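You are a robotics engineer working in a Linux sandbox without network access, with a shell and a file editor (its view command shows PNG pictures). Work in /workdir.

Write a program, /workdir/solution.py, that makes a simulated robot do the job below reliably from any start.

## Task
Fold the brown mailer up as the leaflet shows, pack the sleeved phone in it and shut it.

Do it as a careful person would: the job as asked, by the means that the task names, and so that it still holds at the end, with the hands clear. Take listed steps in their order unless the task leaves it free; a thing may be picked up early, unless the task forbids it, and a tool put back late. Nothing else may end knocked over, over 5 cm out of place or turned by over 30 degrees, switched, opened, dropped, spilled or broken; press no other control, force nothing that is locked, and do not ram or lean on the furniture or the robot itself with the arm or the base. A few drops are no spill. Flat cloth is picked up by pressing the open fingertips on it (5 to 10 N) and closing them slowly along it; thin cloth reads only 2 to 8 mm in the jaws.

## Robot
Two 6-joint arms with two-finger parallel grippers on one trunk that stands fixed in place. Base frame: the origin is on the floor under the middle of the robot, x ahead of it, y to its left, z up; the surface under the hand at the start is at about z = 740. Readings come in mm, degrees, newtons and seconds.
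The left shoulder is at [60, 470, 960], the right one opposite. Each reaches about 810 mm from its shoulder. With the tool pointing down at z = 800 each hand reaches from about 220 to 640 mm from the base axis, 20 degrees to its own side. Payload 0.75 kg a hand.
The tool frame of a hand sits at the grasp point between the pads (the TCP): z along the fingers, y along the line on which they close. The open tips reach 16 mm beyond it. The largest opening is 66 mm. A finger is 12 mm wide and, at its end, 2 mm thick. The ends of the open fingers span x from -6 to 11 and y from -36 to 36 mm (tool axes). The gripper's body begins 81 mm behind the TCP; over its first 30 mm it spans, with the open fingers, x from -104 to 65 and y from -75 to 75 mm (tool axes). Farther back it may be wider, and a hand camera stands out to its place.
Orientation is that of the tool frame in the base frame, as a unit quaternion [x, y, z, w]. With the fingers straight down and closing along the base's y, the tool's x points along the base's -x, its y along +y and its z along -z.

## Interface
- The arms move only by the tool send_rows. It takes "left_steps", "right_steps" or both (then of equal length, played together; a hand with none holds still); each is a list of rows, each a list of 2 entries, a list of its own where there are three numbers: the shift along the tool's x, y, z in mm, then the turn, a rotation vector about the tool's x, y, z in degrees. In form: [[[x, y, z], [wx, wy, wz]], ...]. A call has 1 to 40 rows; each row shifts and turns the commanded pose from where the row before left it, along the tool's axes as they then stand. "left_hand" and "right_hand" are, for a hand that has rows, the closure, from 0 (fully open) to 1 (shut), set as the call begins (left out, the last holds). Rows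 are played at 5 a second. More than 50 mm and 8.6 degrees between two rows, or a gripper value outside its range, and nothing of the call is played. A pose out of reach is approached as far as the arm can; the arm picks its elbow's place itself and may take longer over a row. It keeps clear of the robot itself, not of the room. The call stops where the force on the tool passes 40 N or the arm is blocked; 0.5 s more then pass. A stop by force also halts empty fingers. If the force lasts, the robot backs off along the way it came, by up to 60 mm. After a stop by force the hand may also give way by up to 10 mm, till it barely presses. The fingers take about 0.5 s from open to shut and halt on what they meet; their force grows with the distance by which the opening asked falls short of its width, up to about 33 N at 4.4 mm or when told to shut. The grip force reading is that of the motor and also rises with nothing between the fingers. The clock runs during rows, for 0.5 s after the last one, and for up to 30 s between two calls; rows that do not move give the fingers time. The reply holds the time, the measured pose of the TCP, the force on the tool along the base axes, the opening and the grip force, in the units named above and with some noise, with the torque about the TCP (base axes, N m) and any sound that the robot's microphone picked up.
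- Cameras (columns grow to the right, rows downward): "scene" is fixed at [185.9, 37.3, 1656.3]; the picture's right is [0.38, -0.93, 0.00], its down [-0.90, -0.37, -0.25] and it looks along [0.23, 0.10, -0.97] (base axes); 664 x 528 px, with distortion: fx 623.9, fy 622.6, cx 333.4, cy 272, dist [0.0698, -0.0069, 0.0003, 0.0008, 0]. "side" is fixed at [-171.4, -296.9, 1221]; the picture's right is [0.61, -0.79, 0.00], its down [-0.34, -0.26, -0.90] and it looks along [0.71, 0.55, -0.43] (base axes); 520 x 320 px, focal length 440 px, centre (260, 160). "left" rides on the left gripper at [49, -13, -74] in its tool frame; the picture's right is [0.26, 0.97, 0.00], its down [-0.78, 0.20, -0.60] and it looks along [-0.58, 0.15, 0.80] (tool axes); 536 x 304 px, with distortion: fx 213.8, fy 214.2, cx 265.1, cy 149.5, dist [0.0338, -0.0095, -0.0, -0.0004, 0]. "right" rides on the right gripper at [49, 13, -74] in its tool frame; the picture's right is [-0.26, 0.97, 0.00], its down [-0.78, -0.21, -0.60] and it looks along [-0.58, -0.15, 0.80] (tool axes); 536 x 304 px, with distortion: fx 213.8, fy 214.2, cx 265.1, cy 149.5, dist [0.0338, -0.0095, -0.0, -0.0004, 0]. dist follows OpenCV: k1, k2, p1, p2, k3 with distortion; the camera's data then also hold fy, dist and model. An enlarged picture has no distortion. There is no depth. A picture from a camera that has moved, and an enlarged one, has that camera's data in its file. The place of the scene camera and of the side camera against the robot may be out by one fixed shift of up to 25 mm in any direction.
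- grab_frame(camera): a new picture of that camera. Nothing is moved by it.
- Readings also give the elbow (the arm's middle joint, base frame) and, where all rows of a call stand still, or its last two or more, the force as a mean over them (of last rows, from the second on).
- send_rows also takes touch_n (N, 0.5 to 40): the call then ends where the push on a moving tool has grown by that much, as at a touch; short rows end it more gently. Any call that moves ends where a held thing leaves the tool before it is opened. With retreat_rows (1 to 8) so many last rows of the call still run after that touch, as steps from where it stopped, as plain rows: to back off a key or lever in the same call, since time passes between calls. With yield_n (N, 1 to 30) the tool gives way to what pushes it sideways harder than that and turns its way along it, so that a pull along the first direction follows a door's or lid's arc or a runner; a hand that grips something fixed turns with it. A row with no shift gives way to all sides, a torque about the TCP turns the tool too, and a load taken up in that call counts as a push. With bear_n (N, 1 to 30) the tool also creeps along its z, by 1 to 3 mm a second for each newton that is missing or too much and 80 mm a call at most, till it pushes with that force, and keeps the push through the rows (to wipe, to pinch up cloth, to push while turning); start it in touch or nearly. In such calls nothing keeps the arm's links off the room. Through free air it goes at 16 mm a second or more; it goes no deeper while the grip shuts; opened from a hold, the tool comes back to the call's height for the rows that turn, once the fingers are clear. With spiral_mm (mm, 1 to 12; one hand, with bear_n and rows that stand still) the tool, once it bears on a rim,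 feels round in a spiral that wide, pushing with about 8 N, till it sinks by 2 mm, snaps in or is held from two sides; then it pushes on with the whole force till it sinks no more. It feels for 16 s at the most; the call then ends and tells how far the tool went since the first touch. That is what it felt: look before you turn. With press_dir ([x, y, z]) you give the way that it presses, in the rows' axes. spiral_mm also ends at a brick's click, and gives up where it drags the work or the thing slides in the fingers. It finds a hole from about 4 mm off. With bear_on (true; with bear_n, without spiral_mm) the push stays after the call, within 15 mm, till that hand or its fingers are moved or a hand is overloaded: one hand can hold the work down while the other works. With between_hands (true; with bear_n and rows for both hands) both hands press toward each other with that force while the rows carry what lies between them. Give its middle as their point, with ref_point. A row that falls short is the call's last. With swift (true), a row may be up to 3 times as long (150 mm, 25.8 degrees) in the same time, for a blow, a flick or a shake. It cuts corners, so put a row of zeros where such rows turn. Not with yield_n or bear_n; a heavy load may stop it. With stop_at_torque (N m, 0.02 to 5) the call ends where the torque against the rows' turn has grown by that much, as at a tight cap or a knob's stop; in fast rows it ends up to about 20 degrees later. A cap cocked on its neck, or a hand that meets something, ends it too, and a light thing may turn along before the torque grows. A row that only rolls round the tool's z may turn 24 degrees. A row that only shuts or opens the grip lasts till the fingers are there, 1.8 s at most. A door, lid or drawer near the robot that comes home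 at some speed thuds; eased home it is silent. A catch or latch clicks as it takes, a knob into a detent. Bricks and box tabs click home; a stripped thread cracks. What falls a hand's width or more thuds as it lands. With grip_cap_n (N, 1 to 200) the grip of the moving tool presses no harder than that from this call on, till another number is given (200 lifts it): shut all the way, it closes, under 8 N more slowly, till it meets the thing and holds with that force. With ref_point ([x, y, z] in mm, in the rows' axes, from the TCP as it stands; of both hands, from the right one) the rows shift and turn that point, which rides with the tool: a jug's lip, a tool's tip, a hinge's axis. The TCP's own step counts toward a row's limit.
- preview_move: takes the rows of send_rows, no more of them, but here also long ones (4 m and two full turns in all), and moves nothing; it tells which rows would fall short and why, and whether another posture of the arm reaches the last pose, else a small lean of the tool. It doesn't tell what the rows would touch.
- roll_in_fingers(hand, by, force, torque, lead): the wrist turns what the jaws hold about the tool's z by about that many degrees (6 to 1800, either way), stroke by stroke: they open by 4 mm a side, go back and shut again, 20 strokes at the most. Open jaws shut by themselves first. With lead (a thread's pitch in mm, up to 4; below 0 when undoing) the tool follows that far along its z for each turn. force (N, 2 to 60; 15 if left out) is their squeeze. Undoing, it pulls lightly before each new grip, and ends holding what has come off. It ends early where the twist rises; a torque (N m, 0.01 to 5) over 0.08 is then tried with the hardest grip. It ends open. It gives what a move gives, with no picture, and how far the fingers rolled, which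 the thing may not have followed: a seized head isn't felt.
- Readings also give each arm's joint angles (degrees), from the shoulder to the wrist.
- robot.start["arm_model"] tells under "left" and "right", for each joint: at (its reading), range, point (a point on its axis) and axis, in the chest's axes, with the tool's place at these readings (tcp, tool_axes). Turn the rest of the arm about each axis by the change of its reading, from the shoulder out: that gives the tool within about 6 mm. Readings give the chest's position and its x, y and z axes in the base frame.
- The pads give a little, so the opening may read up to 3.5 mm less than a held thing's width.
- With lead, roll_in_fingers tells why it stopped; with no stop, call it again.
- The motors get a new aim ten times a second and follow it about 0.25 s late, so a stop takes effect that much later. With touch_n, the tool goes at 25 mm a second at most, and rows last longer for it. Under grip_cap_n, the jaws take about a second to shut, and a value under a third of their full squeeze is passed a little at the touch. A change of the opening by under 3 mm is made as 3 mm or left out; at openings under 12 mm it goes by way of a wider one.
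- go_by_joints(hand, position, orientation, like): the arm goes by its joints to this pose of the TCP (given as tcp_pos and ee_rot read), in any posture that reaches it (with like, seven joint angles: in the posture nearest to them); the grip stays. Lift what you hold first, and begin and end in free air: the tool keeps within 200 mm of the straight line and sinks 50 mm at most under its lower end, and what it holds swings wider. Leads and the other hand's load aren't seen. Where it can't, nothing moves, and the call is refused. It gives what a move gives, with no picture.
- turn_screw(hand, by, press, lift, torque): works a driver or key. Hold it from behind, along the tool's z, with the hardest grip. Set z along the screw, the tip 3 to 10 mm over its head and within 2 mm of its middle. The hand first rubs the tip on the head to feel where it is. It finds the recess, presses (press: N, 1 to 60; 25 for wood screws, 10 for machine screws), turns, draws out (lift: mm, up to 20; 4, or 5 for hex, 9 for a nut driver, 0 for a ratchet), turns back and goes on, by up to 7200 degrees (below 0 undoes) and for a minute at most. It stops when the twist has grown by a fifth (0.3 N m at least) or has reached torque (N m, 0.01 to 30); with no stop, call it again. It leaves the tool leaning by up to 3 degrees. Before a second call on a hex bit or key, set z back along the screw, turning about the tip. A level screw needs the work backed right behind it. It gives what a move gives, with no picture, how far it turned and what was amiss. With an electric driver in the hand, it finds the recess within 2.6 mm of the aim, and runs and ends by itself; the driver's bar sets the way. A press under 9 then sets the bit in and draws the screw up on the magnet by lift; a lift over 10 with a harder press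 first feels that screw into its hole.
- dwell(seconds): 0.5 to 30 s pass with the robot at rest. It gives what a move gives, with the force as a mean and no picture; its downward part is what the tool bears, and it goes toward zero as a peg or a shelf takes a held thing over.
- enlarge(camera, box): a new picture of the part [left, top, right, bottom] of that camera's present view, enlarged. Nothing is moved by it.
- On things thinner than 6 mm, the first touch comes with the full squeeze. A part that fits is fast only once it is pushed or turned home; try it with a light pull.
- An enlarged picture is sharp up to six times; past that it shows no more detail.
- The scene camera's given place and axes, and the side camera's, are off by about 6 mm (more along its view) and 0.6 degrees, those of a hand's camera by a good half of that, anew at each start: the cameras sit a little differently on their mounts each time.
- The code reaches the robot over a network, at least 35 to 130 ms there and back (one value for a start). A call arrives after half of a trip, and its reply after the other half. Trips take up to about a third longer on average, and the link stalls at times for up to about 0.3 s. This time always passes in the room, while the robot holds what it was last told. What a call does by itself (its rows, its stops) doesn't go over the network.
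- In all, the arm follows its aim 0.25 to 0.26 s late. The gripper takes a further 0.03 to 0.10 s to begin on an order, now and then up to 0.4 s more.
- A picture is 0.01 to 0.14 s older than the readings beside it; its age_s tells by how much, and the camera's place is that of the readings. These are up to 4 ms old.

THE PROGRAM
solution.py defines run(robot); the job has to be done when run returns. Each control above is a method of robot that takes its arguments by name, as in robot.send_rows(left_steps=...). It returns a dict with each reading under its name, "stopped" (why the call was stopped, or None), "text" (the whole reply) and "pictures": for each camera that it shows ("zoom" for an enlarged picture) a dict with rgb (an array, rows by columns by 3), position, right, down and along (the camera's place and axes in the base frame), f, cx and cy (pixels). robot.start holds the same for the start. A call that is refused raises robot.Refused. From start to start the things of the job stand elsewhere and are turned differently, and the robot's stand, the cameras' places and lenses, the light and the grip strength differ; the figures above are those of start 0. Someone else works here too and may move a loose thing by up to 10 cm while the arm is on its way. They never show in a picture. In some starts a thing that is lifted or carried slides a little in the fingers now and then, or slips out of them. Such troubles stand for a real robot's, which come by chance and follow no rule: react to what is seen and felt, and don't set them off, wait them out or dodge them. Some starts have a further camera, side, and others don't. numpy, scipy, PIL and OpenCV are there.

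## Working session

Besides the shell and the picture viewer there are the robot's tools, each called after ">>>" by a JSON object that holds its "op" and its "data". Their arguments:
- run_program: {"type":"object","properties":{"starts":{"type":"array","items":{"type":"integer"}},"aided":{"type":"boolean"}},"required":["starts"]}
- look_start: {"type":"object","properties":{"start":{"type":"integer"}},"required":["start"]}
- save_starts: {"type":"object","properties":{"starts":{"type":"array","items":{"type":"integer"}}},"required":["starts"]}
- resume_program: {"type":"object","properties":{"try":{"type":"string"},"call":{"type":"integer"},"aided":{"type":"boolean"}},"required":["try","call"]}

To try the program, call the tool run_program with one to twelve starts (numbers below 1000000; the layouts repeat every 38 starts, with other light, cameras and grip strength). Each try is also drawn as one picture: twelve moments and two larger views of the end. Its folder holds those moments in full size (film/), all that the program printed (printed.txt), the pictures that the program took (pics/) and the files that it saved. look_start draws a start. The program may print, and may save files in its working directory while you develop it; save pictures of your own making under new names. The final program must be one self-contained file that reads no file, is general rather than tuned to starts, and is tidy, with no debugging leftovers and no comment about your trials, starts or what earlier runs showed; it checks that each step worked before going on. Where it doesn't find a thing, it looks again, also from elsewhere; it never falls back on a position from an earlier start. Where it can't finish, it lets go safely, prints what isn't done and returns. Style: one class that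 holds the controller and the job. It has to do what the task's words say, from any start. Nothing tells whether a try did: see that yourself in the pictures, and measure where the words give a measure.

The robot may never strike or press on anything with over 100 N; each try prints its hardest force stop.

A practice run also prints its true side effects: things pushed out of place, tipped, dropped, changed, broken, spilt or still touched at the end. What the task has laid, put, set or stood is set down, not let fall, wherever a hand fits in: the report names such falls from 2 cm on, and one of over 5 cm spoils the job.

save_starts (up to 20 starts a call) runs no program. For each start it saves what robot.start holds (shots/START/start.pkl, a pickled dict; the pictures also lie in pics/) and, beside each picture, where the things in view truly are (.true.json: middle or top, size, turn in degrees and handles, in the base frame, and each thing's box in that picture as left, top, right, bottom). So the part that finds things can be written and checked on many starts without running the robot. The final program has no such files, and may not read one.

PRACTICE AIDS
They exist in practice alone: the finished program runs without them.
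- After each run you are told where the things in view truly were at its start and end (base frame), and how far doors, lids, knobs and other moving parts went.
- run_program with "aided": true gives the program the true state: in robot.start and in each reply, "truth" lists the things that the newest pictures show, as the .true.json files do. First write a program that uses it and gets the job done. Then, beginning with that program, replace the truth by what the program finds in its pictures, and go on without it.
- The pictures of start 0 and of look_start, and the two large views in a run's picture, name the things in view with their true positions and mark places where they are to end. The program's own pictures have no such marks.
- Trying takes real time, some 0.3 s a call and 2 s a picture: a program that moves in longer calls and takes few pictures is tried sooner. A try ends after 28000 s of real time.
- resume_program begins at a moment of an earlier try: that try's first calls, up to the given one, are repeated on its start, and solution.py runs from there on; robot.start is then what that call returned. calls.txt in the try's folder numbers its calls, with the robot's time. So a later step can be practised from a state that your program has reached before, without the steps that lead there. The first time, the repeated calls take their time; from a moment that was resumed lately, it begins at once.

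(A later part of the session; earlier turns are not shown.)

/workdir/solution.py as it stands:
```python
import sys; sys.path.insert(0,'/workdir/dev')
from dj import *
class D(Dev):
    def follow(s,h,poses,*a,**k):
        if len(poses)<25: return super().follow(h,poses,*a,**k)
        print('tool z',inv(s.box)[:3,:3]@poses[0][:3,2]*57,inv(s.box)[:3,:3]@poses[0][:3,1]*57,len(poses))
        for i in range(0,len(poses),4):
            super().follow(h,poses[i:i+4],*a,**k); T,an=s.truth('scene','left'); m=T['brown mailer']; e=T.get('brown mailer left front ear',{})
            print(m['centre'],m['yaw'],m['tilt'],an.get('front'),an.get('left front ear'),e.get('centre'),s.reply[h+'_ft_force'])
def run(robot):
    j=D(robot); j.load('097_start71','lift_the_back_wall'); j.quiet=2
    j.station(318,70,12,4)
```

```bash
cd /workdir; cat src/e_ops.py
```

```text
    # ------------------------------------------------------------ handling the mailer

    def at(self, position, axes, point=TIP):
        """Tool pose from a position and axes in the mailer's frame."""
        return self.box @ place(position, axes, point)

    def along(self, vector):
        return self.box[:3, :3] @ np.asarray(vector, float)

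    def hold(self, hand, x, y, axes, opening=OPEN, force=14, up=50, z=CARD):
        """Hold the card down with both fingertips."""
        corners = [np.array([u, v * (opening / 2 + 2), 16]) for u in (-2.5, 9.5) for v in (-1, 1)]
        low = min((axes @ corner)[2] for corner in corners)
        self.contact[hand] = np.mean([corner for corner in corners if (axes @ corner)[2] < low + .1], axis=0)
        target = self.at((x, y, z), axes, self.contact[hand])
        self.enter(hand, pose((0, 0, up)) @ target, opening)
        self.press(hand, target, force)

    def hold_side(self, hand):
        """Hold the mailer down by the side flap next to a hand, be it flat or latched."""
        s = -SIDE[hand]
        x, z = (88, 47.6) if f'{hand} outer' in self.fixed else (112, CARD)
        self.hold(hand, s * x, 0, aim(90 + s * 90, 45), 40, z=z)

    def route(self, goal):
        """Poses that turn the mailer about its middle on its way to a goal, and keep it off the leaflet."""
        def overreach(box):
            x, _, z = apply(box, outline).T
            return (x - .5 * (z - TABLE) - self.far + 12).max()

        outline, middle = np.vstack(mailer_solids(self.angle)), pose(BLANK_MIDDLE)
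        allowed = max(0, overreach(self.box), overreach(goal))
        poses = [p @ inv(middle) for p in between(self.box @ middle, goal @ middle)]
        return [pose((-max(0, overreach(p) - allowed), 0, 0)) @ p for p in poses]

    def finger_track(self, hand, spot, route):
        """Tool poses that keep the fingertips on a spot of the mailer along a route, and the room they leave."""
        def track(lean, boxes):
            places = [(apply(box, spot), wrap(yaw_of(box) - yaw_of(route[len(route) // 2]))) for box in boxes]
            return [place(position, upright(hand, position, heading, lean)) for position, heading in places]

        probes = [route[i] for i in np.linspace(0, len(route) - 1, 4).astype(int)]
        room, lean = max(((min(12, self.room(hand, track(lean, probes))), lean) for lean in (8, 16, 26, 36)), key=lambda way: way[0])
        return (lambda: track(lean, route)), room

    def slide_blank(self, goal):
        """Drag the flat blank with both hands toward a goal, as far as one hold allows."""
        def usable(hand, route):
            return [spot for spot in spots if min(apply(box, spot)[0] for box in route) > self.edge + 20
                    and self.finger_track(hand, spot, route)[1] > 5]

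        inside = cv2.erode(np.uint8(BLANK > 0), np.ones((57, 57), np.uint8), borderValue=0)
        spots = [(x, y, CARD) for x in range(-168, 169, 28) for y in range(-84, 226, 28) if inside[2 * (y + BLANK_CORNER[1]), 2 * (x + BLANK_CORNER[0])]]
        whole, turn = self.route(goal), abs(wrap(yaw_of(goal) - yaw_of(self.box)))
        for part in np.array([1, .7, .4, .2]) * min(1, 75 / max(1, turn)):
            route = whole[:max(2, round(part * len(whole)))]
            middle = route[len(route) // 2]
            free = {hand: usable(hand, route) for hand in HANDS}
            pairs = [(apply(middle, left) - apply(middle, right), left, right) for left in free['left'] for right in free['right']]
            pairs = [(min(gap[1], 280) - .5 * abs(gap[0]), left, right) for gap, left, right in pairs if gap[1] > 200]
            if pairs:
                return self.drag(dict(zip(HANDS, max(pairs)[1:])), route)
        route = self.route(pose(apply(goal, BLANK_MIDDLE) - apply(self.box, BLANK_MIDDLE)) @ self.box)
        choices = [(norm(spot - BLANK_MIDDLE), hand, spot) for hand in HANDS for spot in usable(hand, route)]
        if not choices:
            raise Trouble('the blank is out of reach')
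        _, hand, spot = min(choices)
        self.drag({hand: spot}, route)

    def drag(self, spots, route, force=7, opening=12):
        """Press on the mailer at a spot for each hand, and slide it through the poses of a route,
        or till a fingertip drops off it."""
        tracks = {hand: self.finger_track(hand, spot, route)[0]() for hand, spot in spots.items()}
        for hand in spots:
            self.contact[hand] = TIP
            self.enter(hand, pose((0, 0, 30)) @ tracks[hand][0], opening, out=50, up=60)
            self.press(hand, tracks[hand][0], force)
        for first in range(0, len(route) - 1, 6):
            commands, heights = {}, {hand: apply(self.where(hand), TIP)[2] for hand in spots}
            for hand in spots:
                lift = pose((0, 0, heights[hand] - apply(tracks[hand][first], TIP)[2]))
                poses = [lift @ target for target in tracks[hand][first:first + 7]]
                moves = np.diff([p[:3, 3] for p in poses], axis=0)
                forces = [force * (.6 * move / max(1, norm(move)) - (0, 0, 1)) for move in moves]
                path = [self.solve(hand, p) for p in poses[1:]]
                commands[hand] = self.commands(hand, path + path[-1:], forces + forces[-1:])
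            self.send(commands)
            if any(apply(self.where(hand), TIP)[2] < heights[hand] - 2 for hand in spots):
                break
        self.dbg('dragged', 'left')
        self.dbg('dragged', 'right')
        for hand in spots:
            self.gate[hand] = pose((0, 50 * SIDE[hand], 90)) @ self.wanted(hand)
            self.leave(hand, up=25)

    def flap_tool(self, crease, inward, roll):
        """For a flap on a crease: a function from (inward distance, height, dip, finger point) to a tool
        pose with the jaws across the crease, and the sign of the outer finger."""
        axis = np.array([cos(inward), sin(inward), 0])
        outer = -np.sign(aim(inward, 90, roll)[:, 1] @ axis)
        return (lambda a, z, dip, point: self.at(np.array([*crease, z]) + a * axis, aim(inward, dip, roll), point)), outer

    def pry(self, hand, crease, inward, roll, reach):
        """Pinch a flat flap between its edge and a fingertip behind its crease, and tip it up off the table.
        The hand first rocks from one fingertip to the other, to feel how it has both of them down."""
        def tilt(angle):
            return place(pivot, tool(0, 0, 90 + angle, TIP)[:3, :3], self.contact[hand])

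        def heights():
            return apply(self.where(hand), [fingertip(finger, opening) for finger in (-outer, outer)])[:, 2]

        tool, outer = self.flap_tool(crease, inward, roll)
        opening = reach + 11
        self.contact[hand] = fingertip(-outer, opening)
        start = tool(4, CARD, 91, self.contact[hand])
        self.enter(hand, pose((0, 0, 30)) @ start, opening, out=60)
        self.press(hand, start, 16)
        self.dbg('pressed', hand)
        pivot, inner_height = apply(self.wanted(hand), self.contact[hand]), heights()[0]
        self.follow(hand, [tilt(a) for a in steps(1, -8, 1.5)])
        touch_heights, level = (inner_height, heights()[1]), -8
        for _ in range(2):
            level -= math.degrees((np.diff(heights() - touch_heights)[0] + .2) / opening)
            self.glide(hand, tilt(level), 2, 1)
        self.stay(hand, 9, force=self.along((3 * cos(inward), 3 * sin(inward), -20)), grip=reach - 12, grip_cap_n=10.5)
        self.dbg('pinched', hand)
        width = self.reply[hand + '_opening']
        if width < reach - 8:
            raise Trouble('the fingers missed the edge of the flap')
        self.contact[hand] = fingertip(-outer, width)
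        self.follow(hand, [tilt(a) for a in steps(level, level + 3, .3)])
        self.dbg('lifted', hand)
        last = level + 3
        for angle, seconds in ((23, 4), (31, 9)):
            ahead = [a for a in steps(last, angle + level, 1) if self.room(hand, [tilt(a)]) > 1]
            if ahead and self.reply[hand + '_gripper_force'] > 3:
                self.follow(hand, [tilt(a) for a in ahead])
                self.dbg('lifted', hand)
                self.wait(seconds)
                last = ahead[-1]
        self.dbg('held', hand)
        self.follow(hand, [tilt(a) for a in steps(last, last / 2, 2)])
        self.goal[hand] = self.joints(hand)
        self.stay(hand, 3, force=(0, 0, -2))
        self.stay(hand, 3, force=(0, 0, 3), grip=opening, grip_cap_n=200)
        self.force[hand] = np.zeros(3)
        self.shift(hand, -40 * self.wanted(hand)[:3, 2], 10)
        self.leave(hand)

    def bend(self, hand, poses, forces, calls, **options):
        """Follow poses against a load, in several calls, and make up for the arm's give after each."""
        extra = np.zeros(3)
        for part in np.array_split(np.arange(len(poses)), calls):
            self.follow(hand, [pose(extra) @ poses[i] for i in part], [forces[i] for i in part], **options)
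            point = self.contact[hand]
            extra = np.clip(extra + .7 * (apply(poses[part[-1]], point) - apply(self.where(hand), point)), -10, 10)
            self.dbg('bend', hand)
        return extra

    def raise_flap(self, hand, crease, inward, axes, edge, first, last, force, opening=30, overlap=7, further=None):
        """Get a finger behind the edge of a flap and carry the flap round its crease."""
        way = np.array([cos(inward), sin(inward), 0])
        outer = -np.sign(axes[:, 1] @ (way + (0, 0, 1)))
        dip = math.degrees(math.atan2(-outer * axes[:, 1] @ way, -outer * axes[2, 1]))
        self.contact[hand] = point = fingertip(outer, opening)

        def at(angle):
            slope = max(angle, dip)
            a, z = edge(angle) - MID * np.array([sin(angle), cos(angle)])
            tip = min(overlap, (z - 4.5) / sin(dip))
            return self.at(np.array([*crease, z - tip * sin(slope)]) + (a + tip * cos(slope)) * way, axes, point)

        start, axis = at(first), self.along(way)
        size = max(3, 250 / norm(edge(0)))
        self.enter(hand, pose(-40 * axis + (0, 0, 15 + overlap)) @ start, opening, out=30)
        self.glide(hand, pose(-40 * axis + (0, 0, 7)) @ start, 8)
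        way_in = line(self.wanted(hand), start, 4, 1)
        self.bend(hand, way_in, [np.zeros(3)] * len(way_in), 3, touch_n=20)
        self.dbg('under', hand)
        angles = steps(first, last, size)
        forces = [force * min(1, (a - first) / 12) * (sin(a) * axis + (0, 0, cos(a))) for a in angles]
        extra = self.bend(hand, [at(a) for a in angles], forces, 4)
        self.follow(hand, [pose(extra) @ at(last)])
        self.dbg('there', hand)
        way_back = further() if further else []
        self.wait(12)
        self.dbg('held', hand)
        self.stay(hand, 3, force=(0, 0, 0))
        for target in way_back + [at(last)]:
            self.glide(hand, target, 8, 3)
        angles = steps(last, max(first, .5 * last), size)
        self.follow(hand, [at(a) for a in angles], [np.zeros(3)] * len(angles))
        self.shift(hand, -15 * axis + (0, 0, 10))
        self.dbg('off', hand)
        self.shift(hand, (0, 0, 15 + overlap))
        self.gate[hand] = pose((0, 60 * SIDE[hand], 60)) @ self.wanted(hand)
        self.leave(hand)

    def carry(self, hand, spot, azimuth, route, squeeze=15, opening=30):
        """Take a thing by a wall, at a spot in its frame, and slide it through the poses of a route."""
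        def tool(thing, heading, lean):
            position = apply(thing, spot)
            return place(position, upright(hand, position, yaw_of(thing) + heading, lean))

        heading, lean = max(((azimuth + turn, lean) for lean in (0, 6, 12) for turn in (0, 180)),
                            key=lambda way: min(12, self.room(hand, [tool(thing, *way) for thing in route])))
        self.enter(hand, pose((0, 0, 50)) @ tool(route[0], heading, lean), opening, out=60, up=50)
        self.glide(hand, tool(route[0], heading, lean), 10)
        self.stay(hand, 7, grip=0, grip_cap_n=squeeze)
        self.dbg('gripped', hand)
        self.follow(hand, [tool(thing, heading, lean) for thing in route])
        self.stay(hand, 4, grip=opening - 6, grip_cap_n=200)
        self.shift(hand, (0, 0, 50), 12)
        self.gate[hand] = pose((0, 80 * SIDE[hand], 50)) @ self.wanted(hand)
        self.leave(hand)

    def frame(self, name, **angles):
        """The frame of a panel, with some creases at other angles than they now have."""
        return panel_frames(self.box, {**self.angle, **angles})[name]

    def push_round(self, hand, name, spot, axes, last, force, finger=0, opening=0):
        """Push a flap round its crease, past where it is to stand, and let it spring back."""
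        def at(angle):
            return touching(self.frame(name, **{name: angle}), spot, self.box[:3, :3] @ axes(angle), finger, opening)

        first = self.angle[name]
        start = at(first - 17)
        self.contact[hand] = fingertip(finger, opening)
        self.enter(hand, pose(-45 * start[:3, 2]) @ start, 2 * opening, out=60, up=50)
        self.glide(hand, start, 10, touch_n=20)
        self.stay(hand, 3, grip=opening)
        angles = steps(first - 17, last, 6)
        forces = [force * np.clip((a - first) / 30, 0, 1) * self.frame(name, **{name: a})[:3, 2] for a in angles]
        extra = self.bend(hand, [at(a) for a in angles], forces, 4)
        self.follow(hand, [pose(extra) @ at(last)])
        self.wait(10)
        self.dbg('held', hand)
        angles = steps(last, .47 * last, 6)
        self.follow(hand, [at(a) for a in angles], [np.zeros(3)] * len(angles))
        self.shift(hand, -45 * self.wanted(hand)[:3, 2])
        self.dbg('off', hand)
        self.gate[hand] = pose((0, 60 * SIDE[hand], 50)) @ self.wanted(hand)
        self.leave(hand)

    def fold_front_ear(self, hand):
        """Straddle the ear and push it low down, so that the wall is not tipped in and the ear does not dig in."""
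        s = -SIDE[hand]
        axes = lambda a: leaning(s * np.interp(a, (10, 80), (0, 8)), np.interp(a, (50, 120), (-6, 0)),
                                 -90 - s * np.interp(a, (10, 80), (90, 0)))
        self.push_round(hand, f'{hand} front ear', (s * 128, -65, 0), axes, 147, 2, s, 24)

    def fold_back_ear(self, hand):
        s = -SIDE[hand]
        axes = lambda a: leaning(s * 44, np.interp(a, (100, 150), (0, -10)), -90)
        self.push_round(hand, f'{hand} back ear', (s * 128, 70, 0), axes, 148, 2)

    def lid_edge(self, back):
        return span((45, 104.5, 39), (back, self.angle['lid'], self.angle['tuck']))

    def raise_back(self, hand, force):
        """Carry the back wall over by the edge of the lid, then bear on the wall itself."""
        axes = aim(-5, 58)

        def bear():
            stops = [touching(self.frame(name, back=136), (-10, y, 0), self.box[:3, :3] @ axes) for name, y in (('lid', 170), ('back', 93))]
            for stop in stops:
                way = line(self.wanted(hand), stop, 6, 1)
                self.bend(hand, way, [np.array([0, 0, -2.])] * len(way), 3)
            self.goal[hand] = self.joints(hand)
            self.stay(hand, 5, force=force * self.along((0, -.35, -.94)))
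            self.dbg('borne', hand)
            return stops[::-1]

        self.raise_flap(hand, (-10, 54), -90, axes, self.lid_edge, self.angle['back'], 134, 1.5, 0, 22, bear)

    def raise_side(self, hand):
        """Carry a side flap up against the ears and over, and set its top crease under the back of a finger."""
        s = -SIDE[hand]
        _, top, inner = loose = [self.angle[f'{hand} {name}'] for name in ('outer', 'top', 'inner')]
        shapes = np.array([loose, (90, top + 8, inner + 6), (90, max(60, top + 9), max(45, inner + 7))])
        totals = shapes.sum(1)
        edge = lambda total: span((45, 6.9, 42.2), [np.interp(total, totals, crease) for crease in shapes.T])
        axes = lambda lean: leaning(s * lean, 0, -90 + s * 10)

        def bear():
            self.contact[hand] = point = np.array([3.5, -np.sign(axes(52)[2, 1]) * 25.4, -6])
            way = line(self.wanted(hand), self.at((s * 86.5, -14, 49), axes(52), point), 3, 2)
            self.bend(hand, way, [self.along((-s * 2, 0, -8))] * len(way), 2)
            self.goal[hand] = self.joints(hand)
            self.stay(hand, 5, force=self.along((-s * 4, 0, -23)))
            self.dbg('borne', hand)
            return []

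        self.raise_flap(hand, (s * 93.2, -14), 90 + s * 90, axes(42), edge, totals[0], totals[2], 3.5, overlap=16, further=bear)

    def roll_over(self, hand):
        """Roll the top of a side flap over the ears, till the double wall stands between the fingers."""
        s = -SIDE[hand]
        inward = self.along((-s, 0, 0))
        inner = np.sign(leaning(0, 0, -90)[0, 1] * -s)
        loose = np.array([self.angle[f'{hand} {name}'] for name in ('outer', 'top', 'inner')])
        first = min(200, loose.sum())
        shapes = np.array([loose, np.minimum(90, loose + (205 - first) * np.array([.45, .4, .15])), (90, 90, 52), (90, 90, 90)])
        shape = lambda total: [np.interp(total, (first, 205, 232, 270), crease) for crease in shapes.T]

        def touch(total):
            return span((45, 6.9, np.interp(total, (215, 245), (24, 36))), shape(total)) - MID * np.array([sin(total), cos(total)])

        def at(total, lean=22, opening=48):
            a, z = touch(total)
            return self.at((s * (93.2 - a), -8, z), leaning(s * lean, -7, -90), fingertip(inner, opening))

        self.contact[hand] = fingertip(inner, 48)
        self.enter(hand, pose(-22 * inward + (0, 0, 30)) @ at(first), 48, out=30, up=40)
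        self.glide(hand, pose(22 * (-sin(first) * inward - (0, 0, cos(first)))) @ at(first), 8)
        self.glide(hand, at(first), 6)
        angles = steps(first, 205, 6)
        forces = [4 * min(1, 1.3 * (a - first) / (205 - first)) * (sin(a) * inward + (0, 0, cos(a))) for a in angles]
        self.bend(hand, [at(a) for a in angles], forces, 3)
        for total, lean, down in ((205, 20, 4), (218, 16, 4), (232, 10, 4), (245, 0, 3)):
            a, z = touch(total)
            opening = max((a - wall[0] + MID) * cos(lean) + (z - wall[1]) * sin(lean)
                          for wall in (span((r,), shape(total)[:1]) for r in (z - 28 * sin(lean), 45)))
            self.force[hand] = (90 - shapes[1, 0]) / 8 * inward - (0, 0, down)
            self.glide(hand, at(total, lean, opening), 3, 2, grip=opening + 2)
            self.dbg(f'roll {total}', hand)

    def astride(self, hand, lean=0, z=15):
        """Tool pose with a side wall between the fingers."""
        s = -SIDE[hand]
        return self.at((s * (90.5 - .2 * abs(lean)), -8, z), leaning(s * lean, -7, -90))

    def pinch_wall(self, hand):
        """Pinch a double wall. Its tabs rub over the base, so the hand rocks to lift the inner wall along;
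        once they are over their slots, the fingers ease off and stroke the wall down."""
        self.contact[hand] = TIP
        self.force[hand] = np.zeros(3)
        for squeeze in (15, 18, 22, 28):
            self.glide(hand, self.astride(hand, -5, 14), 2, 2, grip=0, grip_cap_n=8)
            self.dbg('leant', hand)
            self.stay(hand, 5, grip=0, grip_cap_n=squeeze)
            self.dbg('pinched', hand)
            self.glide(hand, self.astride(hand, 6, 16), 1, 1)
            self.dbg('rocked', hand)
            if self.reply[hand + '_opening'] < 11.5:
                break
        else:
            raise Trouble('the double wall did not close')
        self.glide(hand, self.astride(hand, -3), 1, 1, grip=0, grip_cap_n=16)
        self.dbg('back', hand)
        for squeeze in (12, 9):
            self.stay(hand, 10, force=(0, 0, -18), grip=0, grip_cap_n=squeeze)
            self.dbg('pulled', hand)
        self.goal[hand] = self.joints(hand)
        self.stay(hand, 4, force=(0, 0, 0), grip=26, grip_cap_n=200)
        self.dbg('opened', hand)
        self.shift(hand, (0, 0, 58), 12)

    def seat_tabs(self, hand):
        """Press the top of a double wall flat, and along it till both of its tabs have clicked."""
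        s = -SIDE[hand]
        for y in (-4, 16, -26):
            top = self.at((s * 86.7, y, 49), leaning(s * 2, -14 - .3 * max(y, 0), -90))
            self.glide(hand, pose((0, 0, 18)) @ top, grip=0)
            self.press(hand, top, 14)
            self.stay(hand, 6, force=(0, 0, -22))
            self.dbg('pressed', hand)
            self.stay(hand, 3, force=(0, 0, 0))
            self.shift(hand, (0, 0, 18), 12)
            self.dbg('seated', hand)
            if self.clicks >= 2:
                break
        self.gate[hand] = pose((0, 80 * SIDE[hand], 60)) @ top
        self.leave(hand)
```

```bash
cd /workdir; cat src/f_lid.py; cat dev/dj.py dev/sweep.py dev/build.py
```

```text
    # ------------------------------------------------------------ packing and shutting

    def pack(self, hand, phone):
        """Take the phone by its long sides and lay it in the mailer."""
        s = -SIDE[hand]
        grips = [place(apply(phone, (0, 0, -2)), aim(yaw_of(phone) + turn, 90)) for turn in (90, -90)]
        grip = max(grips, key=lambda target: self.room(hand, [target]))
        self.contact[hand] = TIP
        self.enter(hand, pose((0, 0, 40)) @ grip, OPEN, out=0, up=60)
        way_down = line(self.wanted(hand), grip, 5, 1)
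        self.bend(hand, way_down, [np.zeros(3)] * len(way_down), 3, touch_n=20)
        self.stay(hand, 7, grip=0, grip_cap_n=20)
        self.dbg('gripped', hand)
        if not 49 < self.reply[hand + '_opening'] < 62:
            raise Trouble('the fingers missed the phone')
        self.force[hand] = np.array([0, 0, 2.])
        self.shift(hand, (0, 0, 28), 8, loaded=True)
        self.dbg('lifted', hand)
        at = lambda x, y, z: self.at((x, y, z), leaning(0, -13, 90 + s * 90))
        for stop in (at(s * 190, -22, 44), at(s * 190, -22, 77), at(0, -19, 77), at(0, -17, 56)):
            self.glide(hand, stop, 16, 5, loaded=True)
            if self.reply[hand + '_opening'] < 45:
                raise Trouble('the phone slipped out of the fingers')
        way_down = line(self.wanted(hand), at(0, 2, 20), 4, 1)
        self.bend(hand, way_down, [self.force[hand]] * len(way_down), 3, loaded=True)
        self.dbg('down', hand)
        self.stay(hand, 3, force=(0, 0, -3), loaded=True)
        self.dbg('set', hand)
        self.stay(hand, 4, force=(0, 0, 0), grip=OPEN, grip_cap_n=200)
        self.dbg('open', hand)
        self.glide(hand, at(0, 0, 36), 5)
        self.glide(hand, at(0, -22, 66), 8)
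        self.glide(hand, at(s * 200, -30, 100))
        self.gate[hand] = None
        self.leave(hand)

    def clamp_lid(self, hand):
        """Hold the upright lid by its top and bear down on it, so that the mailer cannot turn."""
        s, lid = -SIDE[hand], self.frame('lid')
        axes = lid[:3, :3] @ rot(-90) @ leaning(s * 35, 0, 90 + s * 90)
        target = place(apply(lid, (-s * 8, 200, MID)), axes)
        self.contact[hand] = TIP
        self.enter(hand, pose(-60 * axes[:, 2]) @ target, 40, out=60, up=30)
        self.glide(hand, target, 10)
        self.stay(hand, 5, grip=0)
        self.goal[hand] = self.joints(hand)
        self.stay(hand, force=(0, 0, -14))

    def unclamp(self, hand):
        self.stay(hand, 3, force=(0, 0, 0))
        self.stay(hand, 4, grip=40)
        self.shift(hand, -60 * self.wanted(hand)[:3, 2], 15)
        self.leave(hand)

    def fold_wing(self, hand):
        s = -SIDE[hand]
        axes = lambda a: leaning(s * 52, np.interp(a, (0, 90, 160), (12, 0, -12)), -90)
        self.push_round(hand, f'{hand} wing', (s * 109, 168, 0), axes, 158, 4)

    def bend_tuck(self, hand, last):
        """Pinch the end of the tuck flap and turn it about its crease while the lid stands upright."""
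        s, first = -SIDE[hand], self.angle['tuck']
        at = lambda angle: self.frame('tuck', tuck=angle) @ place((s * 57, 224, MID), aim(-90 - s * 68, 0, -s * 90))
        self.contact[hand] = TIP
        self.enter(hand, at(first) @ pose((0, 0, -50)), 44, out=60, up=30)
        self.glide(hand, at(first), 10)
        self.stay(hand, 5, grip=0)
        self.dbg('pinched', hand)
        if self.reply[hand + '_opening'] < .8:
            raise Trouble('the fingers missed the tuck flap')
        angles = steps(first, last, 4)
        self.follow(hand, [at(a) for a in angles], [(0, 0, -4)] * len(angles))
        self.wait(12)
        self.dbg('held', hand)
        self.follow(hand, [at(a) for a in steps(last, .6 * last, 5)])
        self.stay(hand, force=(0, 0, 0), grip=16)
        self.shift(hand, -50 * self.wanted(hand)[:3, 2], 12)
        self.dbg('off', hand)
        self.gate[hand] = pose((0, 60 * SIDE[hand], 40)) @ self.wanted(hand)
        self.leave(hand)

    def lower_lid(self, hand):
        """Bring the lid well down, with its corner between the fingertips."""
        s, first, opening = -SIDE[hand], self.angle['lid'], 18
        heading = 90 + s * 90
        self.contact[hand] = point = fingertip(-np.sign(aim(heading, 90)[1, 1]), opening)

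        def at(lid):
            axes = leaning(s * 16, np.interp(lid, (30, 64), (0, -6)), heading)
            return place(apply(self.frame('tuck', lid=lid), (0, 214.5, 2)), self.box[:3, :3] @ axes, point)

        self.enter(hand, pose((0, 0, 30)) @ at(first), opening, out=60, up=20)
        self.press(hand, at(first), 8)
        angles = steps(first, 64, 3)
        forces = [self.along((0, -np.interp(a, (10, 35), (2.5, 0)), -np.interp(a, (10, 45), (8, 3)))) for a in angles]
        self.bend(hand, [at(a) for a in angles], forces, 5)
        self.wait(10)
        self.dbg('held', hand)
        angles = steps(64, 32, 4)
        self.follow(hand, [at(a) for a in angles], [np.zeros(3)] * len(angles))
        self.shift(hand, (0, 0, 25))
        self.leave(hand)

    def hold_hinge(self, hand):
        """Bear on the lowered lid next to its hinge."""
        s = -SIDE[hand]
        lid = max(48, self.angle['lid'])
        x, y, z = apply(inv(self.box) @ self.frame('lid', lid=lid), (s * 34, np.interp(self.angle['lid'], (40, 53), (107, 103.5)), 0))
        self.hold(hand, x, y, leaning(s * 47, 0, 90 + s * 90), 0, 5, z=z)
        self.stay(hand, force=self.along((0, -4, -16)))
        self.dbg('backed', hand)

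    def tuck_in(self, hand):
        """Straddle the corner of the lid: one finger pushes the tuck flap in, the other the lid down."""
        s, other = -SIDE[hand], OTHER[hand]
        lid, tuck, opening = self.angle['lid'], self.angle['tuck'], 40
        if lid > 66:
            raise Trouble('the lid is too low for its flap to swing in')
        heading = 90 + s * 90
        front = -np.sign(aim(heading, 90)[1, 1])
        axes = lambda lid: self.box[:3, :3] @ leaning(s * 10, -np.interp(lid, (64, 76, 90), (14, 23, 25)), heading)

        def lead(*stages):
            poses, forces = [], []
            for start, end in zip(np.array(stages), np.array(stages[1:])):
                for t in steps(0, 1, 1 / (abs(end - start) / (3, 5)).max()):
                    a, b = start + (end - start) * t
                    frame = self.frame('tuck', lid=a, tuck=b)
                    poses.append(place(apply(frame, (0, 228.5, -.5)), axes(a), fingertip(front, opening)))
                    forces.append(max(0, b - tuck) * .13 * frame[:3, 2] - (0, 0, 2 * (a > 60)))
            return poses, forces

        poses, forces = lead((lid, tuck - 25), (lid, tuck), (max(lid, 54), tuck + 8))
        self.contact[hand] = fingertip(front, opening)
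        self.enter(hand, pose((0, 0, 25)) @ poses[0], opening, out=60, up=30)
        self.glide(hand, poses[0], 8)
        self.bend(hand, poses, forces, 2)
        self.bend(hand, *lead((max(lid, 54), tuck + 8), (max(lid, 59), 90), (63, 107), (72, 105), (76, 100)), 6)
        self.contact[hand] = fingertip(-front, opening)
        on_lid = lambda a, y: place(apply(self.frame('lid', lid=a), (0, y, 0)), axes(a), self.contact[hand])
        poses = [on_lid(76, y) for y in (171, 175, 179, 183)] + [on_lid(a, 183) for a in steps(76, 92, 2)]
        self.bend(hand, poses, [np.array([0, 0, -3.])] * len(poses), 3)
        self.goal[hand] = self.joints(hand)
        self.stay(hand, force=(0, 0, -10))
        self.dbg('pressed', hand)
        self.leave(other, up=20)
        self.wait(10)
        self.dbg('shut', hand)
        self.leave(hand, up=40)
"""dev wrapper round the assembled job"""
import glob,json,pickle,numpy as np
src=''.join(open(f).read() for f in sorted(glob.glob('/workdir/src/[a-y]_*.py'))); open('/workdir/dev/job.py','w').write(src)
from job import *
np.set_printoptions(precision=1,suppress=True,linewidth=220)
NM={'front wall':'front','back wall':'back','lid':'lid','tuck flap':'tuck'}
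for h in HANDS: NM.update({f'{h} {a}':f'{h} {b}' for a,b in {'outer wall':'outer','wall top':'top','inner wall':'inner','front ear':'front ear','back ear':'back ear','lid wing':'wing'}.items()})
SH=lambda n:''.join(w[0].upper() if w in HANDS else w[0]+'e' if w in('front','back') and 'ear' in n else '' if w=='ear' else w for w in n.split())
def fit_truth(T):
    A=[];B=[]
    if 'brown mailer' not in T: return None
    A.append((0,0)); B.append(T['brown mailer']['centre'][:2]); y0=T['brown mailer']['yaw']
    for k,p in (('front wall',(0,-54)),('back wall',(0,54)),('left outer wall',(-93.2,0)),('right outer wall',(93.2,0))):
        if 'brown mailer '+k in T: A.append(p); B.append(T['brown mailer '+k]['pivot'][:2])
    A=np.c_[np.array(A,float),np.zeros(len(A))]; B=np.array(B)
    x=least_squares(lambda x:np.r_[(apply(on_table(*x),A)[:,:2]-B).ravel(),x[2]-y0],[*B[0],y0]).x
    return on_table(*x)
class Spy:
    def __init__(s,r): s.r=r; s.n=0
    def __getattr__(s,n):
        f=getattr(s.r,n)
        if not callable(f) or n=='Refused': return f
        def g(**k):
            s.n+=1; r=f(**k)
            if 'out of reach' in r.get('text',''): print('SHORT',[l[:300] for l in r['text'].split('\n') if 'reach' in l])
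            if r.get('stopped'): print('STOP',r['stopped'][:70])
            if r.get("heard"): print("HEARD",r["heard"])
            return r
        return g
class Dev(MailerJob):
    quiet=False; eps=1.2; tags=()
    def truth(s,*cams):
        T={}
        for c in cams:
            for t in s.robot.grab_frame(camera=c).get('truth',[]): T[t['name']]=t
        return T,{NM[k[13:]]:t['now'] for k,t in T.items() if k[13:] in NM}
    def dbg(s,tag,hand=None,cams=None):
        if s.quiet is True: return
        loud=s.quiet!=2 or tag in s.tags
        T,a=({},{}) if not loud else s.truth(*(cams or ([hand] if hand else ['scene']))); m=T.get('brown mailer',{}); o=''
        if hand:
            Mi=inv(s.box); w=s.reply[hand+'_opening']; c=s.contact[hand]; c=np.array([c[0],np.sign(c[1])*w/2,c[2]])
            o=f"pt {apply(Mi@s.where(hand),c)} err {apply(Mi@s.where(hand),TIP)-apply(Mi@s.wanted(hand),TIP)} w {w} g {s.reply[hand+'_gripper_force']} F {s.reply[hand+'_ft_force']@s.box[:3,:3]} oF {s.reply[OTHER[hand]+'_ft_force']@s.box[:3,:3]}"
        last=getattr(s,'_a',{}); (print if loud else s.trace)(tag,o,{SH(k):v for k,v in a.items() if abs(v-last.get(k,0))>s.eps},*([m['centre'],m['yaw'],m['tilt']] if m else [])); s._a={**last,**{k:v for k,v in a.items() if abs(v-last.get(k,0))>s.eps}}
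    def trace(s,*a): print(s.robot.n,*a,file=open('trace.txt','a'))
    def __init__(s,robot): super().__init__(Spy(robot)); s.robot.n=0
    def play(s,h,path,*a,**k):
        super().play(h,path,*a,**k)
        if not isinstance(s.robot.r,type): open('log.txt','a').write(' '.join(f'{v:.3f}' for v in np.r_[SIDE[h],s.goal[h],s.heading[h],s.force[h],s.joints(h)-s.goal[h],s.reply[h+'_ft_force'],getattr(s,'bias',{h:np.zeros(6)})[h]])+'\n')
    def note(s,*a):
        if a[0]=='STEP': s.trace(*a)
        if a[0]!='shot' or a[2]<.45: print(*[round(float(v),2) if isinstance(v,(float,np.floating)) else v for v in a])
    def take(s,n,r,k):
        v=super().take(n,r,k); s.__dict__.setdefault('T',{}).update({t['name']:t for t in r.get('truth',[])}); s.__dict__.setdefault('P',{})[n]=(r['pictures'][k],v.frame); return v
    def look(s,*creases):
        s.T={}; P=s.P={}; old=(s.box,dict(s.angle)); s.nlook=getattr(s,'nlook',0)+1
        try: super().look(*creases)
        finally:
            a={NM[k[13:]]:t['now'] for k,t in s.T.items() if k[13:] in NM}; b=fit_truth(s.T)
            if b is not None: b=getattr(s,'gauge',np.eye(4))@b
            pickle.dump(dict(pics=P,old=old,creases=creases,box=s.box if b is None else b,angle={**s.angle,**a},fresh=list(a),T=s.T),open(f'look{s.nlook:02}.pk','wb'))
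            print(f'LOOK{s.nlook} {s.share:.2f}',s.box[:2,3].round(),round(yaw_of(s.box),1),'' if b is None else f'e{apply(inv(b),s.box[:3,3])[:2]} {wrap(yaw_of(s.box)-yaw_of(b)):.1f}',
              ' '.join(f"{SH(k)} {v:.0f}"+(f'/{a[k]:.0f}' if k in a else '') for k,v in s.angle.items() if k in creases or abs(v-old[1][k])>3 or abs(v-a.get(k,v))>5))
    def check_still(s):
        try: super().check_still()
        finally:
            if s.still>10: print('still',s.still)
    def find_thing(s,name,so,k,h):
        s.T={}; f=super().find_thing(name,so,k,h); t=s.T.get('sleeved phone' if name=='phone' else 'blue parts tray')
        if t and h: print('  true',(f[:2,3]-apply(s.gauge,t['centre'])[:2]),round(wrap(2*(yaw_of(f)-t['yaw']))/2))
        return f
    def adjust(s,scene):
        super().adjust(scene); b=fit_truth(getattr(s,'T',{}))
        if b is not None: s.gauge=s.box@inv(b); print('GAUGE',s.box[:2,3]-b[:2,3],round(yaw_of(s.gauge),2))
    def dump(s,name='state',loud=True):
        pickle.dump({a:v for a,v in s.__dict__.items() if a not in('robot','reply','P','overview')}|{'ncall':s.robot.n+1},open(name+'.pkl','wb')); s.robot.dwell(seconds=.5); (print if loud else s.trace)('DUMP',name,s.robot.n)
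    def load(s,run,name='state',call=0):
        s.__dict__.update(pickle.load(open(glob.glob(f'/workdir/runs/{run}*/{name}.pkl')[0],'rb')))
        s.robot.n=s.ncall; s.depth_=0
        s.quiet=False; s.robot.start=pickle.load(open('/workdir/shots/0/start.pkl','rb'))
        s.robot.start['pictures']['scene']=json.load(open(glob.glob(f'/workdir/runs/{run}*/pics/000_scene.json')[0])) if 'scene0' not in s.__dict__ else s.scene0
        s.scene0=s.robot.start['pictures']['scene']; s.view('scene')
    def snap(s,hand,name,box=(150,60,390,240)):
        cv2.imwrite(name+'.png',s.robot.enlarge(camera=hand,box=list(box))['pictures']['zoom']['rgb'][...,::-1])
    def tipsnap(s,hand,point,half=16):
        pic=s.robot.start['pictures'][hand]; x,y,d=apply(inv(s.mount[hand]),point); m=np.array([pic['cx'],pic['cy']])+pic['f']*np.array([x,y])/d; h=pic['f']*half/d*np.array([1,.75])
        im=s.robot.enlarge(camera=hand,box=np.r_[m-h,m+h].astype(int).tolist())['pictures']['zoom']['rgb'][...,::-1]
        s.__dict__.setdefault('ims',[]).append(cv2.resize(im,(400,300),interpolation=cv2.INTER_AREA))
    def sheet(s,name='sheet',n=4):
        ims=s.ims+[s.ims[0]*0]*(-len(s.ims)%n); cv2.imwrite(name+'.png',np.vstack([np.hstack(ims[i:i+n]) for i in range(0,len(ims),n)])); s.ims=[]
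    def attempt(s,what,done,step,*a):
        was=done(); s.depth_=getattr(s,'depth_',0)+1; n=itertools.count()
        def noted(): s.note('STEP',what,next(n)); step()
        try: super().attempt(what,done,noted,*a)
        finally: s.depth_-=1
        if not was and not s.depth_: s.dump(what.replace(' ','_'),False)
    def stages(s,*names):
        try:
            for n in names: getattr(s,n)(); s.dump(n)
        except (Trouble,s.robot.Refused) as t: print('NOT DONE',t); s.dump('fail')
    ALL=('prepare','raise_walls','fold_ears','fold_sides','pack_phone','shut_lid','return_tray')
    def main(s,first='prepare',tags=()):
        import sys,time
        s.quiet=2; s.tags=tags; t=time.time(); sys.stdout=open('out.txt','w',buffering=1)
        try: s.stages(*s.ALL[s.ALL.index(first):])
        finally:
            sys.stdout=sys.__stdout__; L=open('out.txt').read().split('\n')
            print([l for l in L if l.startswith('NOT') or l.startswith('STEP') and l[-1]!='0'],round(time.time()-t))
import sys; sys.path.insert(0,'/workdir/dev')
from dj import *
def run(robot): Dev(robot).main(tags=('seated',))
"""assemble src -> /workdir/solution.py (and a copy in dev/final.py)"""
import glob,re
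t=''.join(open(f).read() for f in sorted(glob.glob('/workdir/src/[a-z]_*.py')))
t=re.sub(r'(?m)^ *self\.(dbg|note|dump)\(.*\n','',t)
t=re.sub(r'(?m)^ *self\.(share|still) = .*\n','',t)
assert not re.search(r'dbg|\.note|dump',t)
compile(t,'solution.py','exec')
for p in ('/workdir/solution.py','/workdir/dev/final.py'): open(p,'w').write(t)
print(len(t.split('\n')),'lines; long:',sum(len(l)>120 for l in t.split('\n')))
```

```bash
cd /workdir; cat src/b_vision.py
```

```text
# ---------------------------------------------------------------- pictures

# Hues as the logarithms of red and of blue over green.
HUES = {'grey': (0, -.03), 'table': (-.19, -.14), 'card': (.21, -.32), 'paper': (.06, -.15), 'tray': (-.18, .24),
        'sleeve': (.27, -.02), 'phone': (.6, -.08), 'label': (.08, -.6), 'other': (-.5, .55)}
KIND = {name: index for index, name in enumerate(HUES)}
PHONE_KINDS = ('sleeve', 'phone', 'label')


def camera_frame(picture):
    u, _, v = np.linalg.svd(np.c_[picture['right'], picture['down'], picture['along']])
    return pose(picture['position'], u @ v)


def make_view(picture, frame):
    """A picture with its camera, balanced in colour by the table, and what each pixel shows."""
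    rgb = cv2.GaussianBlur(picture['rgb'].astype(np.float32), (0, 0), .7) + 4
    hue = np.log(rgb[..., ::2] / rgb[..., 1:2])
    table = (norm(hue - HUES['table'], axis=2) < .13) & (rgb[..., 1] > 40)
    if table.mean() > .02:
        cast = (np.median(hue[table], axis=0) - HUES['table']).astype(np.float32)
        hue -= cast
        rgb[..., ::2] /= np.exp(cast)
    kinds = np.argmin([((hue - np.float32(known)) ** 2).sum(2) for known in HUES.values()], axis=0).astype(np.uint8)
    bright = np.median(rgb[table, 1]) if table.any() else 120
    kinds[(rgb.max(2) < 25) | (kinds == KIND['paper']) & (rgb[..., 1] < .75 * bright)] = KIND['grey']
    return SimpleNamespace(rgb=rgb, kinds=kinds, bright=bright, frame=frame, centre=np.array([picture['cx'], picture['cy']]) - .5,
                           focal=np.array([picture['f'], picture.get('fy', picture['f'])]),
                           dist=picture.get('dist', np.zeros(5)))


def project(view, points, frame=None):
    """Pixels of points; those that the lens cannot see land far outside the picture."""
    local = apply(inv(view.frame if frame is None else frame), points)
    seen = norm(local[..., :2], axis=-1) < 1.6 * local[..., 2]
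    x, y = np.moveaxis(local[..., :2] / np.where(seen, local[..., 2], 1e9)[..., None], -1, 0)
    k1, k2, p1, p2, k3 = view.dist
    r = x * x + y * y
    bent = np.stack([x * k + 2 * p1 * x * y + p2 * (r + 2 * x * x), y * k + p1 * (r + 2 * y * y) + 2 * p2 * x * y], -1)
    return np.where(seen[..., None], bent * view.focal + view.centre, -1000)


def sample(image, pixels, smooth=True):
    return cv2.remap(image, pixels.astype(np.float32), None, cv2.INTER_LINEAR if smooth else cv2.INTER_NEAREST)


def table_map(view, xs, ys):
    """What a view shows at a grid of places on the table."""
    x, y = np.meshgrid(xs, ys, indexing='ij')
    return sample(view.kinds, project(view, np.stack([x, y, 0 * x + TABLE], -1)), smooth=False)


def worth(kinds):
    """For each kind of pixel, whether it speaks for a thing of some kinds or against it."""
    return np.array([1 if name in kinds else 0 if name in ('grey', 'paper') else -1 for name in HUES], np.float32)


def search(views, solids, kinds, guess, reach, turns, cell):
    """The pose near a guess at which some solids best cover the pixels of their kinds, and how well they do."""
    def shadows(view, turn):
        eye, frame = view.frame[:3, 3], guess @ pose(turn=rot(z=turn))
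        placed = [apply(frame, solid) - eye for solid in solids]
        return [eye[:2] - guess[:2, 3] + p[:, :2] * (TABLE - eye[2]) / p[:, 2:] for p in placed]

    size = math.ceil((max(norm(np.vstack(shadows(view, turn)), axis=1).max()
                          for view in views for turn in turns[::4]) + 20) / cell)
    offsets = np.arange(-size - reach // cell, size + reach // cell + 1) * cell
    maps = [worth(kinds)[table_map(view, guess[0, 3] + offsets, guess[1, 3] + offsets)] for view in views]
    band = cv2.getStructuringElement(cv2.MORPH_ELLIPSE, (2 * (12 // cell) + 1,) * 2)
    best = (-1, guess)
    for turn in turns:
        scores = []
        for view, seen in zip(views, maps):
            cover = np.zeros((2 * size + 1,) * 2, np.float32)
            for shadow in shadows(view, turn):
                cv2.fillConvexPoly(cover, cv2.convexHull(np.int32((shadow[:, ::-1] / cell + size) * 16)), 1, shift=4)
            wide = cv2.dilate(cover, band)
            scores.append(cv2.matchTemplate(seen, 2 * cover - wide, cv2.TM_CCORR) / wide.sum())
        i, j = np.unravel_index(np.argmax(sum(scores)), scores[0].shape)
        total = sum(score[i, j] for score in scores)
        if total > best[0]:
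            best = total, on_table(guess[0, 3] + offsets[size + i], guess[1, 3] + offsets[size + j], yaw_of(guess) + turn)
    return best[1], best[0]


def block(half_x, half_y, bottom, top):
    return np.array([(x, y, z) for x in (-half_x, half_x) for y in (-half_y, half_y) for z in (bottom, top)], float)


TRAY = block(65, 95, 0, 11)
PHONE = block(28, 63, 4, 28)


def mailer_solids(angles):
    frames = panel_frames(np.eye(4), angles)
    return [apply(frames[name], [(x, y, MID) for x, y in panel[3]]) for name, panel in PANELS.items()]


def blank_map():
    """The number of the panel at every half millimetre of the flat blank, 0 beside it."""
    image = np.zeros((760, 880), np.uint8)
    for number, panel in enumerate(PANELS.values(), 1):
        cv2.fillPoly(image, [np.int32((np.array(panel[3]) + BLANK_CORNER) * 32)], number, shift=4)
    return image


def rim_samples():
    """Points along the outlines of the panels: their panel, their place and their outward normal."""
    samples = []
    for index, panel in enumerate(PANELS.values()):
        corners = np.array([(x, y, 0.) for x, y in panel[3]])
        following = np.roll(corners, -1, axis=0)
        up = np.array([0, 0, np.sign(np.cross(corners, following)[:, 2].sum())])
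        for a, b in zip(corners, following):
            count = round(norm(b - a) / 5)
            samples += [(index, a + (b - a) * (i + .5) / count, np.cross(b - a, up) / norm(b - a)) for i in range(count)]
    return [np.array(column) for column in zip(*samples)]


BLANK_CORNER = np.array([220, 120])
BLANK = blank_map()
RIM_PANEL, RIM_POINT, RIM_NORMAL = rim_samples()


def sight(view, box):
    """The camera's frame, turned so that the flat blank best covers the card in its picture."""
    inside = np.uint8(BLANK[::16, ::16] > 0)
    rows, columns = np.nonzero(cv2.dilate(inside, np.ones((5, 5), np.uint8)))
    points = apply(box, np.c_[np.c_[columns, rows] * 8 - BLANK_CORNER, 0 * rows])[None]
    signs, seen = 2. * inside[rows, columns] - 1, worth(('card',))[view.kinds]
    turns = itertools.product(range(-14, 15, 2), range(-14, 15, 2), range(-6, 7, 3))
    return max((view.frame @ pose(turn=rot(*turn)) for turn in turns),
               key=lambda frame: sample(seen, project(view, points, frame), smooth=False)[0] @ signs)


def frame_stack(box, angles):
    return np.array(list(panel_frames(box, angles).values()))


def carried(frames, points):
    return np.einsum('nij,nj->ni', frames[:, :3, :3], points) + frames[:, :3, 3]


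def hit(number, frame, eye, rays, face):
    """How far along each ray from the eye a panel lies; infinite for the rays that pass it."""
    start, ways = (eye - frame[:3, 3]) @ frame[:3, :3], rays @ frame[:3, :3]
    far = (face - start[2]) / (ways[:, 2] + 1e-9)
    x, y = (np.clip((start[i] + BLANK_CORNER[i] + far * ways[:, i]) * 2 + .5, 0, BLANK.shape[1 - i] - 1).astype(int) for i in (0, 1))
    return np.where((BLANK[y, x] == number) & (far > 0), far, np.inf)


def first_hit(frames, eye, rays):
    return np.min([hit(number, frame, eye, rays, face) for number, frame in enumerate(frames, 1) for face in (0, CARD)], axis=0)


def judge(view, middle):
    """A function that tells how badly some panel frames explain a view: by card in the wrong
    place, and by changes of shade within a panel."""
    eye = view.frame[:3, 3]
    grid = np.mgrid[-230:231:5, -230:231:5].reshape(2, -1).T
    points = middle + grid @ np.linalg.svd([middle - eye])[2][1:]
    pixels = project(view, points)[None]
    kinds, red = sample(view.kinds, pixels, smooth=False)[0], sample(view.rgb, pixels)[0, :, 0]
    backdrop = np.isin(kinds, (KIND['grey'], KIND['paper'])) & (red > .55 * view.bright)
    plain = np.isin(kinds, (KIND['card'], KIND['table'], KIND['tray'])) | backdrop
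    rays, card, shade = points[plain] - eye, kinds[plain] == KIND['card'], np.log(red[plain] + 8)
    known = {}

    def cost(frames):
        depths = [np.full(len(rays), 1e9)]
        for number, frame in enumerate(frames, 1):
            if number not in known or (known[number][0] != frame).any():
                known[number] = frame, hit(number, frame, eye, rays, MID)
            depths.append(known[number][1])
        panel = np.argmin(depths, axis=0)
        both = card & (panel > 0)
        means = np.bincount(panel[both], shade[both]) / np.bincount(panel[both]).clip(1)
        return (card != (panel > 0)).sum() + np.minimum(((shade[both] - means[panel[both]]) / .5) ** 2, .7).sum()

    return cost


def bend_to_match(views, box, angles, creases):
    """The pose of the mailer, and the angles of some creases, that explain the views best."""
    judges = [judge(view, apply(box, BLANK_MIDDLE + (0, 0, 40))) for view in views]

    def state(x):
        return box @ pose((x[0], x[1], 0), rot(z=x[2] / 2)), {**angles, **dict(zip(creases, x[3:]))}

    def cost(x):
        frames = frame_stack(*state(x))
        return sum(one(frames) for one in judges) + .05 * abs(x - old).sum()

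    def polish(x):
        least, moves = cost(x), np.eye(len(x))
        moves = np.vstack([moves, moves[3:-1] - moves[4:]])
        for size in (12, 6, 6, 3, 3):
            for move in np.vstack([moves, -moves]) * size:
                while (trial := cost(x + move)) < least:
                    x, least = x + move, trial
        return x

    old = np.array([0, 0, 0] + [angles[name] for name in creases], float)
    lowest = [-45 if name.endswith('ear') else 0 for name in creases]
    grids = [np.linspace(low, 90, (19, 10, 6)[len(creases) - 1]) for low in lowest]
    best = polish(min([old] + [np.r_[0, 0, 0, shape] for shape in itertools.product(*grids)], key=cost))
    for index, low in enumerate(lowest, 3):
        best = min([best] + [np.r_[best[:index], angle, best[index + 1:]] for angle in range(low, 100, 9)], key=cost)
    return state(polish(best))


def contour(view, frame, frames):
    """The edges of the mailer that stand out in a view: for each sample its panel, its place on the
    panel, its pixel, the way out across it, and whether more card lies behind it."""
    eye, own = frame[:3, 3], frames[RIM_PANEL]
    local = np.einsum('nji,nj->ni', own[:, :3, :3], eye - own[:, :3, 3]) - RIM_POINT
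    above = local[:, 2] > MID
    points = RIM_POINT + np.outer(above != ((local * RIM_NORMAL).sum(1) > 0), (0, 0, CARD))
    places = carried(own, points)
    rays, along = places - eye, carried(own, points + np.cross(RIM_NORMAL, (0, 0, 1))) - places
    out = np.cross(rays, along)
    out *= (np.sign((out * (places - carried(own, RIM_POINT - 3 * RIM_NORMAL + (0, 0, MID)))).sum(1)) / norm(out, axis=1))[:, None]
    distance = norm(rays, axis=1)
    gap = np.min([(first_hit(frames, eye, rays + out * mm) - 1) * distance for mm in (1, 4.5)], axis=0)
    pixels = project(view, places, frame)
    tangent = project(view, places + along, frame) - pixels
    across = np.c_[tangent[:, 1], -tangent[:, 0]] / (norm(tangent, axis=1, keepdims=True) + 1e-9)
    across *= np.sign((across * (project(view, places + out, frame) - pixels)).sum(1))[:, None]
    keep = (gap > 5) & (pixels > 3).all(1) & (pixels < np.array(view.kinds.shape[::-1]) - 4).all(1)
    return RIM_PANEL[keep], points[keep], pixels[keep], across[keep], np.isfinite(gap[keep])


def edge_offsets(view, pixels, across, inner, reach):
    """How far across each expected edge the picture has one, in pixels, and how clearly."""
    ticks = np.arange(-reach - 3, reach + 3.1, .5)
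    spots = pixels[:, None] + across[:, None] * ticks[:, None]
    rgb, kinds = sample(view.rgb, spots), sample(view.kinds, spots, smooth=False)
    red, light = rgb[..., 0] - rgb[..., 1], rgb.sum(2)
    level = light[:, 4:-8] + light[:, 8:-4] + 60
    outline = (red[:, 4:-8] - red[:, 8:-4]) / level * 25 * (kinds[:, 12:] == KIND['table'])
    shading = abs(light[:, 4:-8] - light[:, 8:-4]) / level * 6 * (kinds[:, 12:] == KIND['card'])
    strength = np.where(inner[:, None], shading, outline) * (kinds[:, :-12] == KIND['card'])
    ticks, rows = ticks[6:-6], np.arange(len(pixels))
    peak = np.clip(np.argmax(strength / (1 + (ticks / reach) ** 2), axis=1), 1, len(ticks) - 2)
    before, at, after = (strength[rows, peak + i] for i in (-1, 0, 1))
    fine = np.clip((before - after) / np.minimum(before - 2 * at + after, -1e-6), -1, 1) / 4
    open_to_view = np.isin(kinds[:, [0, -1]], (KIND['card'], KIND['table'])).all(1)
    return ticks[peak] + fine, np.clip(2 * at - .3, 0, 1), open_to_view


def fit(views, box, angles, slack, reaches):
    """Move the mailer, its creases and the cameras till the model's edges lie on those in the views. The slack
    tells how far 'box' and 'camera' (mm, degrees) and each named crease may be off. Gives the box,
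    the angles, the cameras' frames and the share of the unhidden outline that was found in place."""
    creases = [name for name in slack if name in PANELS]
    sigma = np.r_[np.array(slack['box'])[[0, 0, 1]], [slack[name] for name in creases],
                  np.tile(np.repeat(slack['camera'], 3), len(views))]

    def state(x):
        moves = x[3 + len(creases):].reshape(-1, 6)
        return (box @ pose((x[0], x[1], 0), rot(z=x[2])),
                {**angles, **{name: angles[name] + change for name, change in zip(creases, x[3:])}},
                [view.frame @ pose(move[:3], rot(*move[3:])) for view, move in zip(views, moves)])

    def misses(x):
        *shape, cameras = state(x)
        frames = frame_stack(*shape)
        return np.concatenate([((project(view, carried(frames[panels], points), camera) - targets) * across).sum(1)
                               for view, camera, (panels, points, targets, across, *_) in zip(views, cameras, edges)])

    x = np.zeros(len(sigma))
    for reach in reaches:
        *shape, cameras = state(x)
        edges = []
        for view, camera in zip(views, cameras):
            panels, points, pixels, across, inner = contour(view, camera, frame_stack(*shape))
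            offsets, clear, shown = edge_offsets(view, pixels, across, inner, reach) if len(panels) else (inner,) * 3
            edges.append((panels, points, pixels + across * offsets[:, None], across, clear, inner, shown & ~inner))
        clear, inner, outline = (np.concatenate([edge[i] for edge in edges]) for i in (4, 5, 6))
        miss = misses(x)
        slopes = np.array([(misses(x + step) - miss) / .01 for step in np.eye(len(x)) * .01]).T
        change = np.zeros(len(x))
        for _ in range(5):
            weights = clear * np.where(inner, .3, 1) / (1 + ((miss + slopes @ change) * 4 / reach) ** 2) / reach
            change = -np.linalg.solve(slopes.T @ (slopes * weights[:, None]) + np.diag(sigma ** -2.),
                                      slopes.T @ (weights * miss) + x / sigma ** 2)
        x += change
    return (*state(x), ((abs(misses(x)) < 1.2) & (clear > .2) & outline).sum() / max(120, outline.sum()))
```

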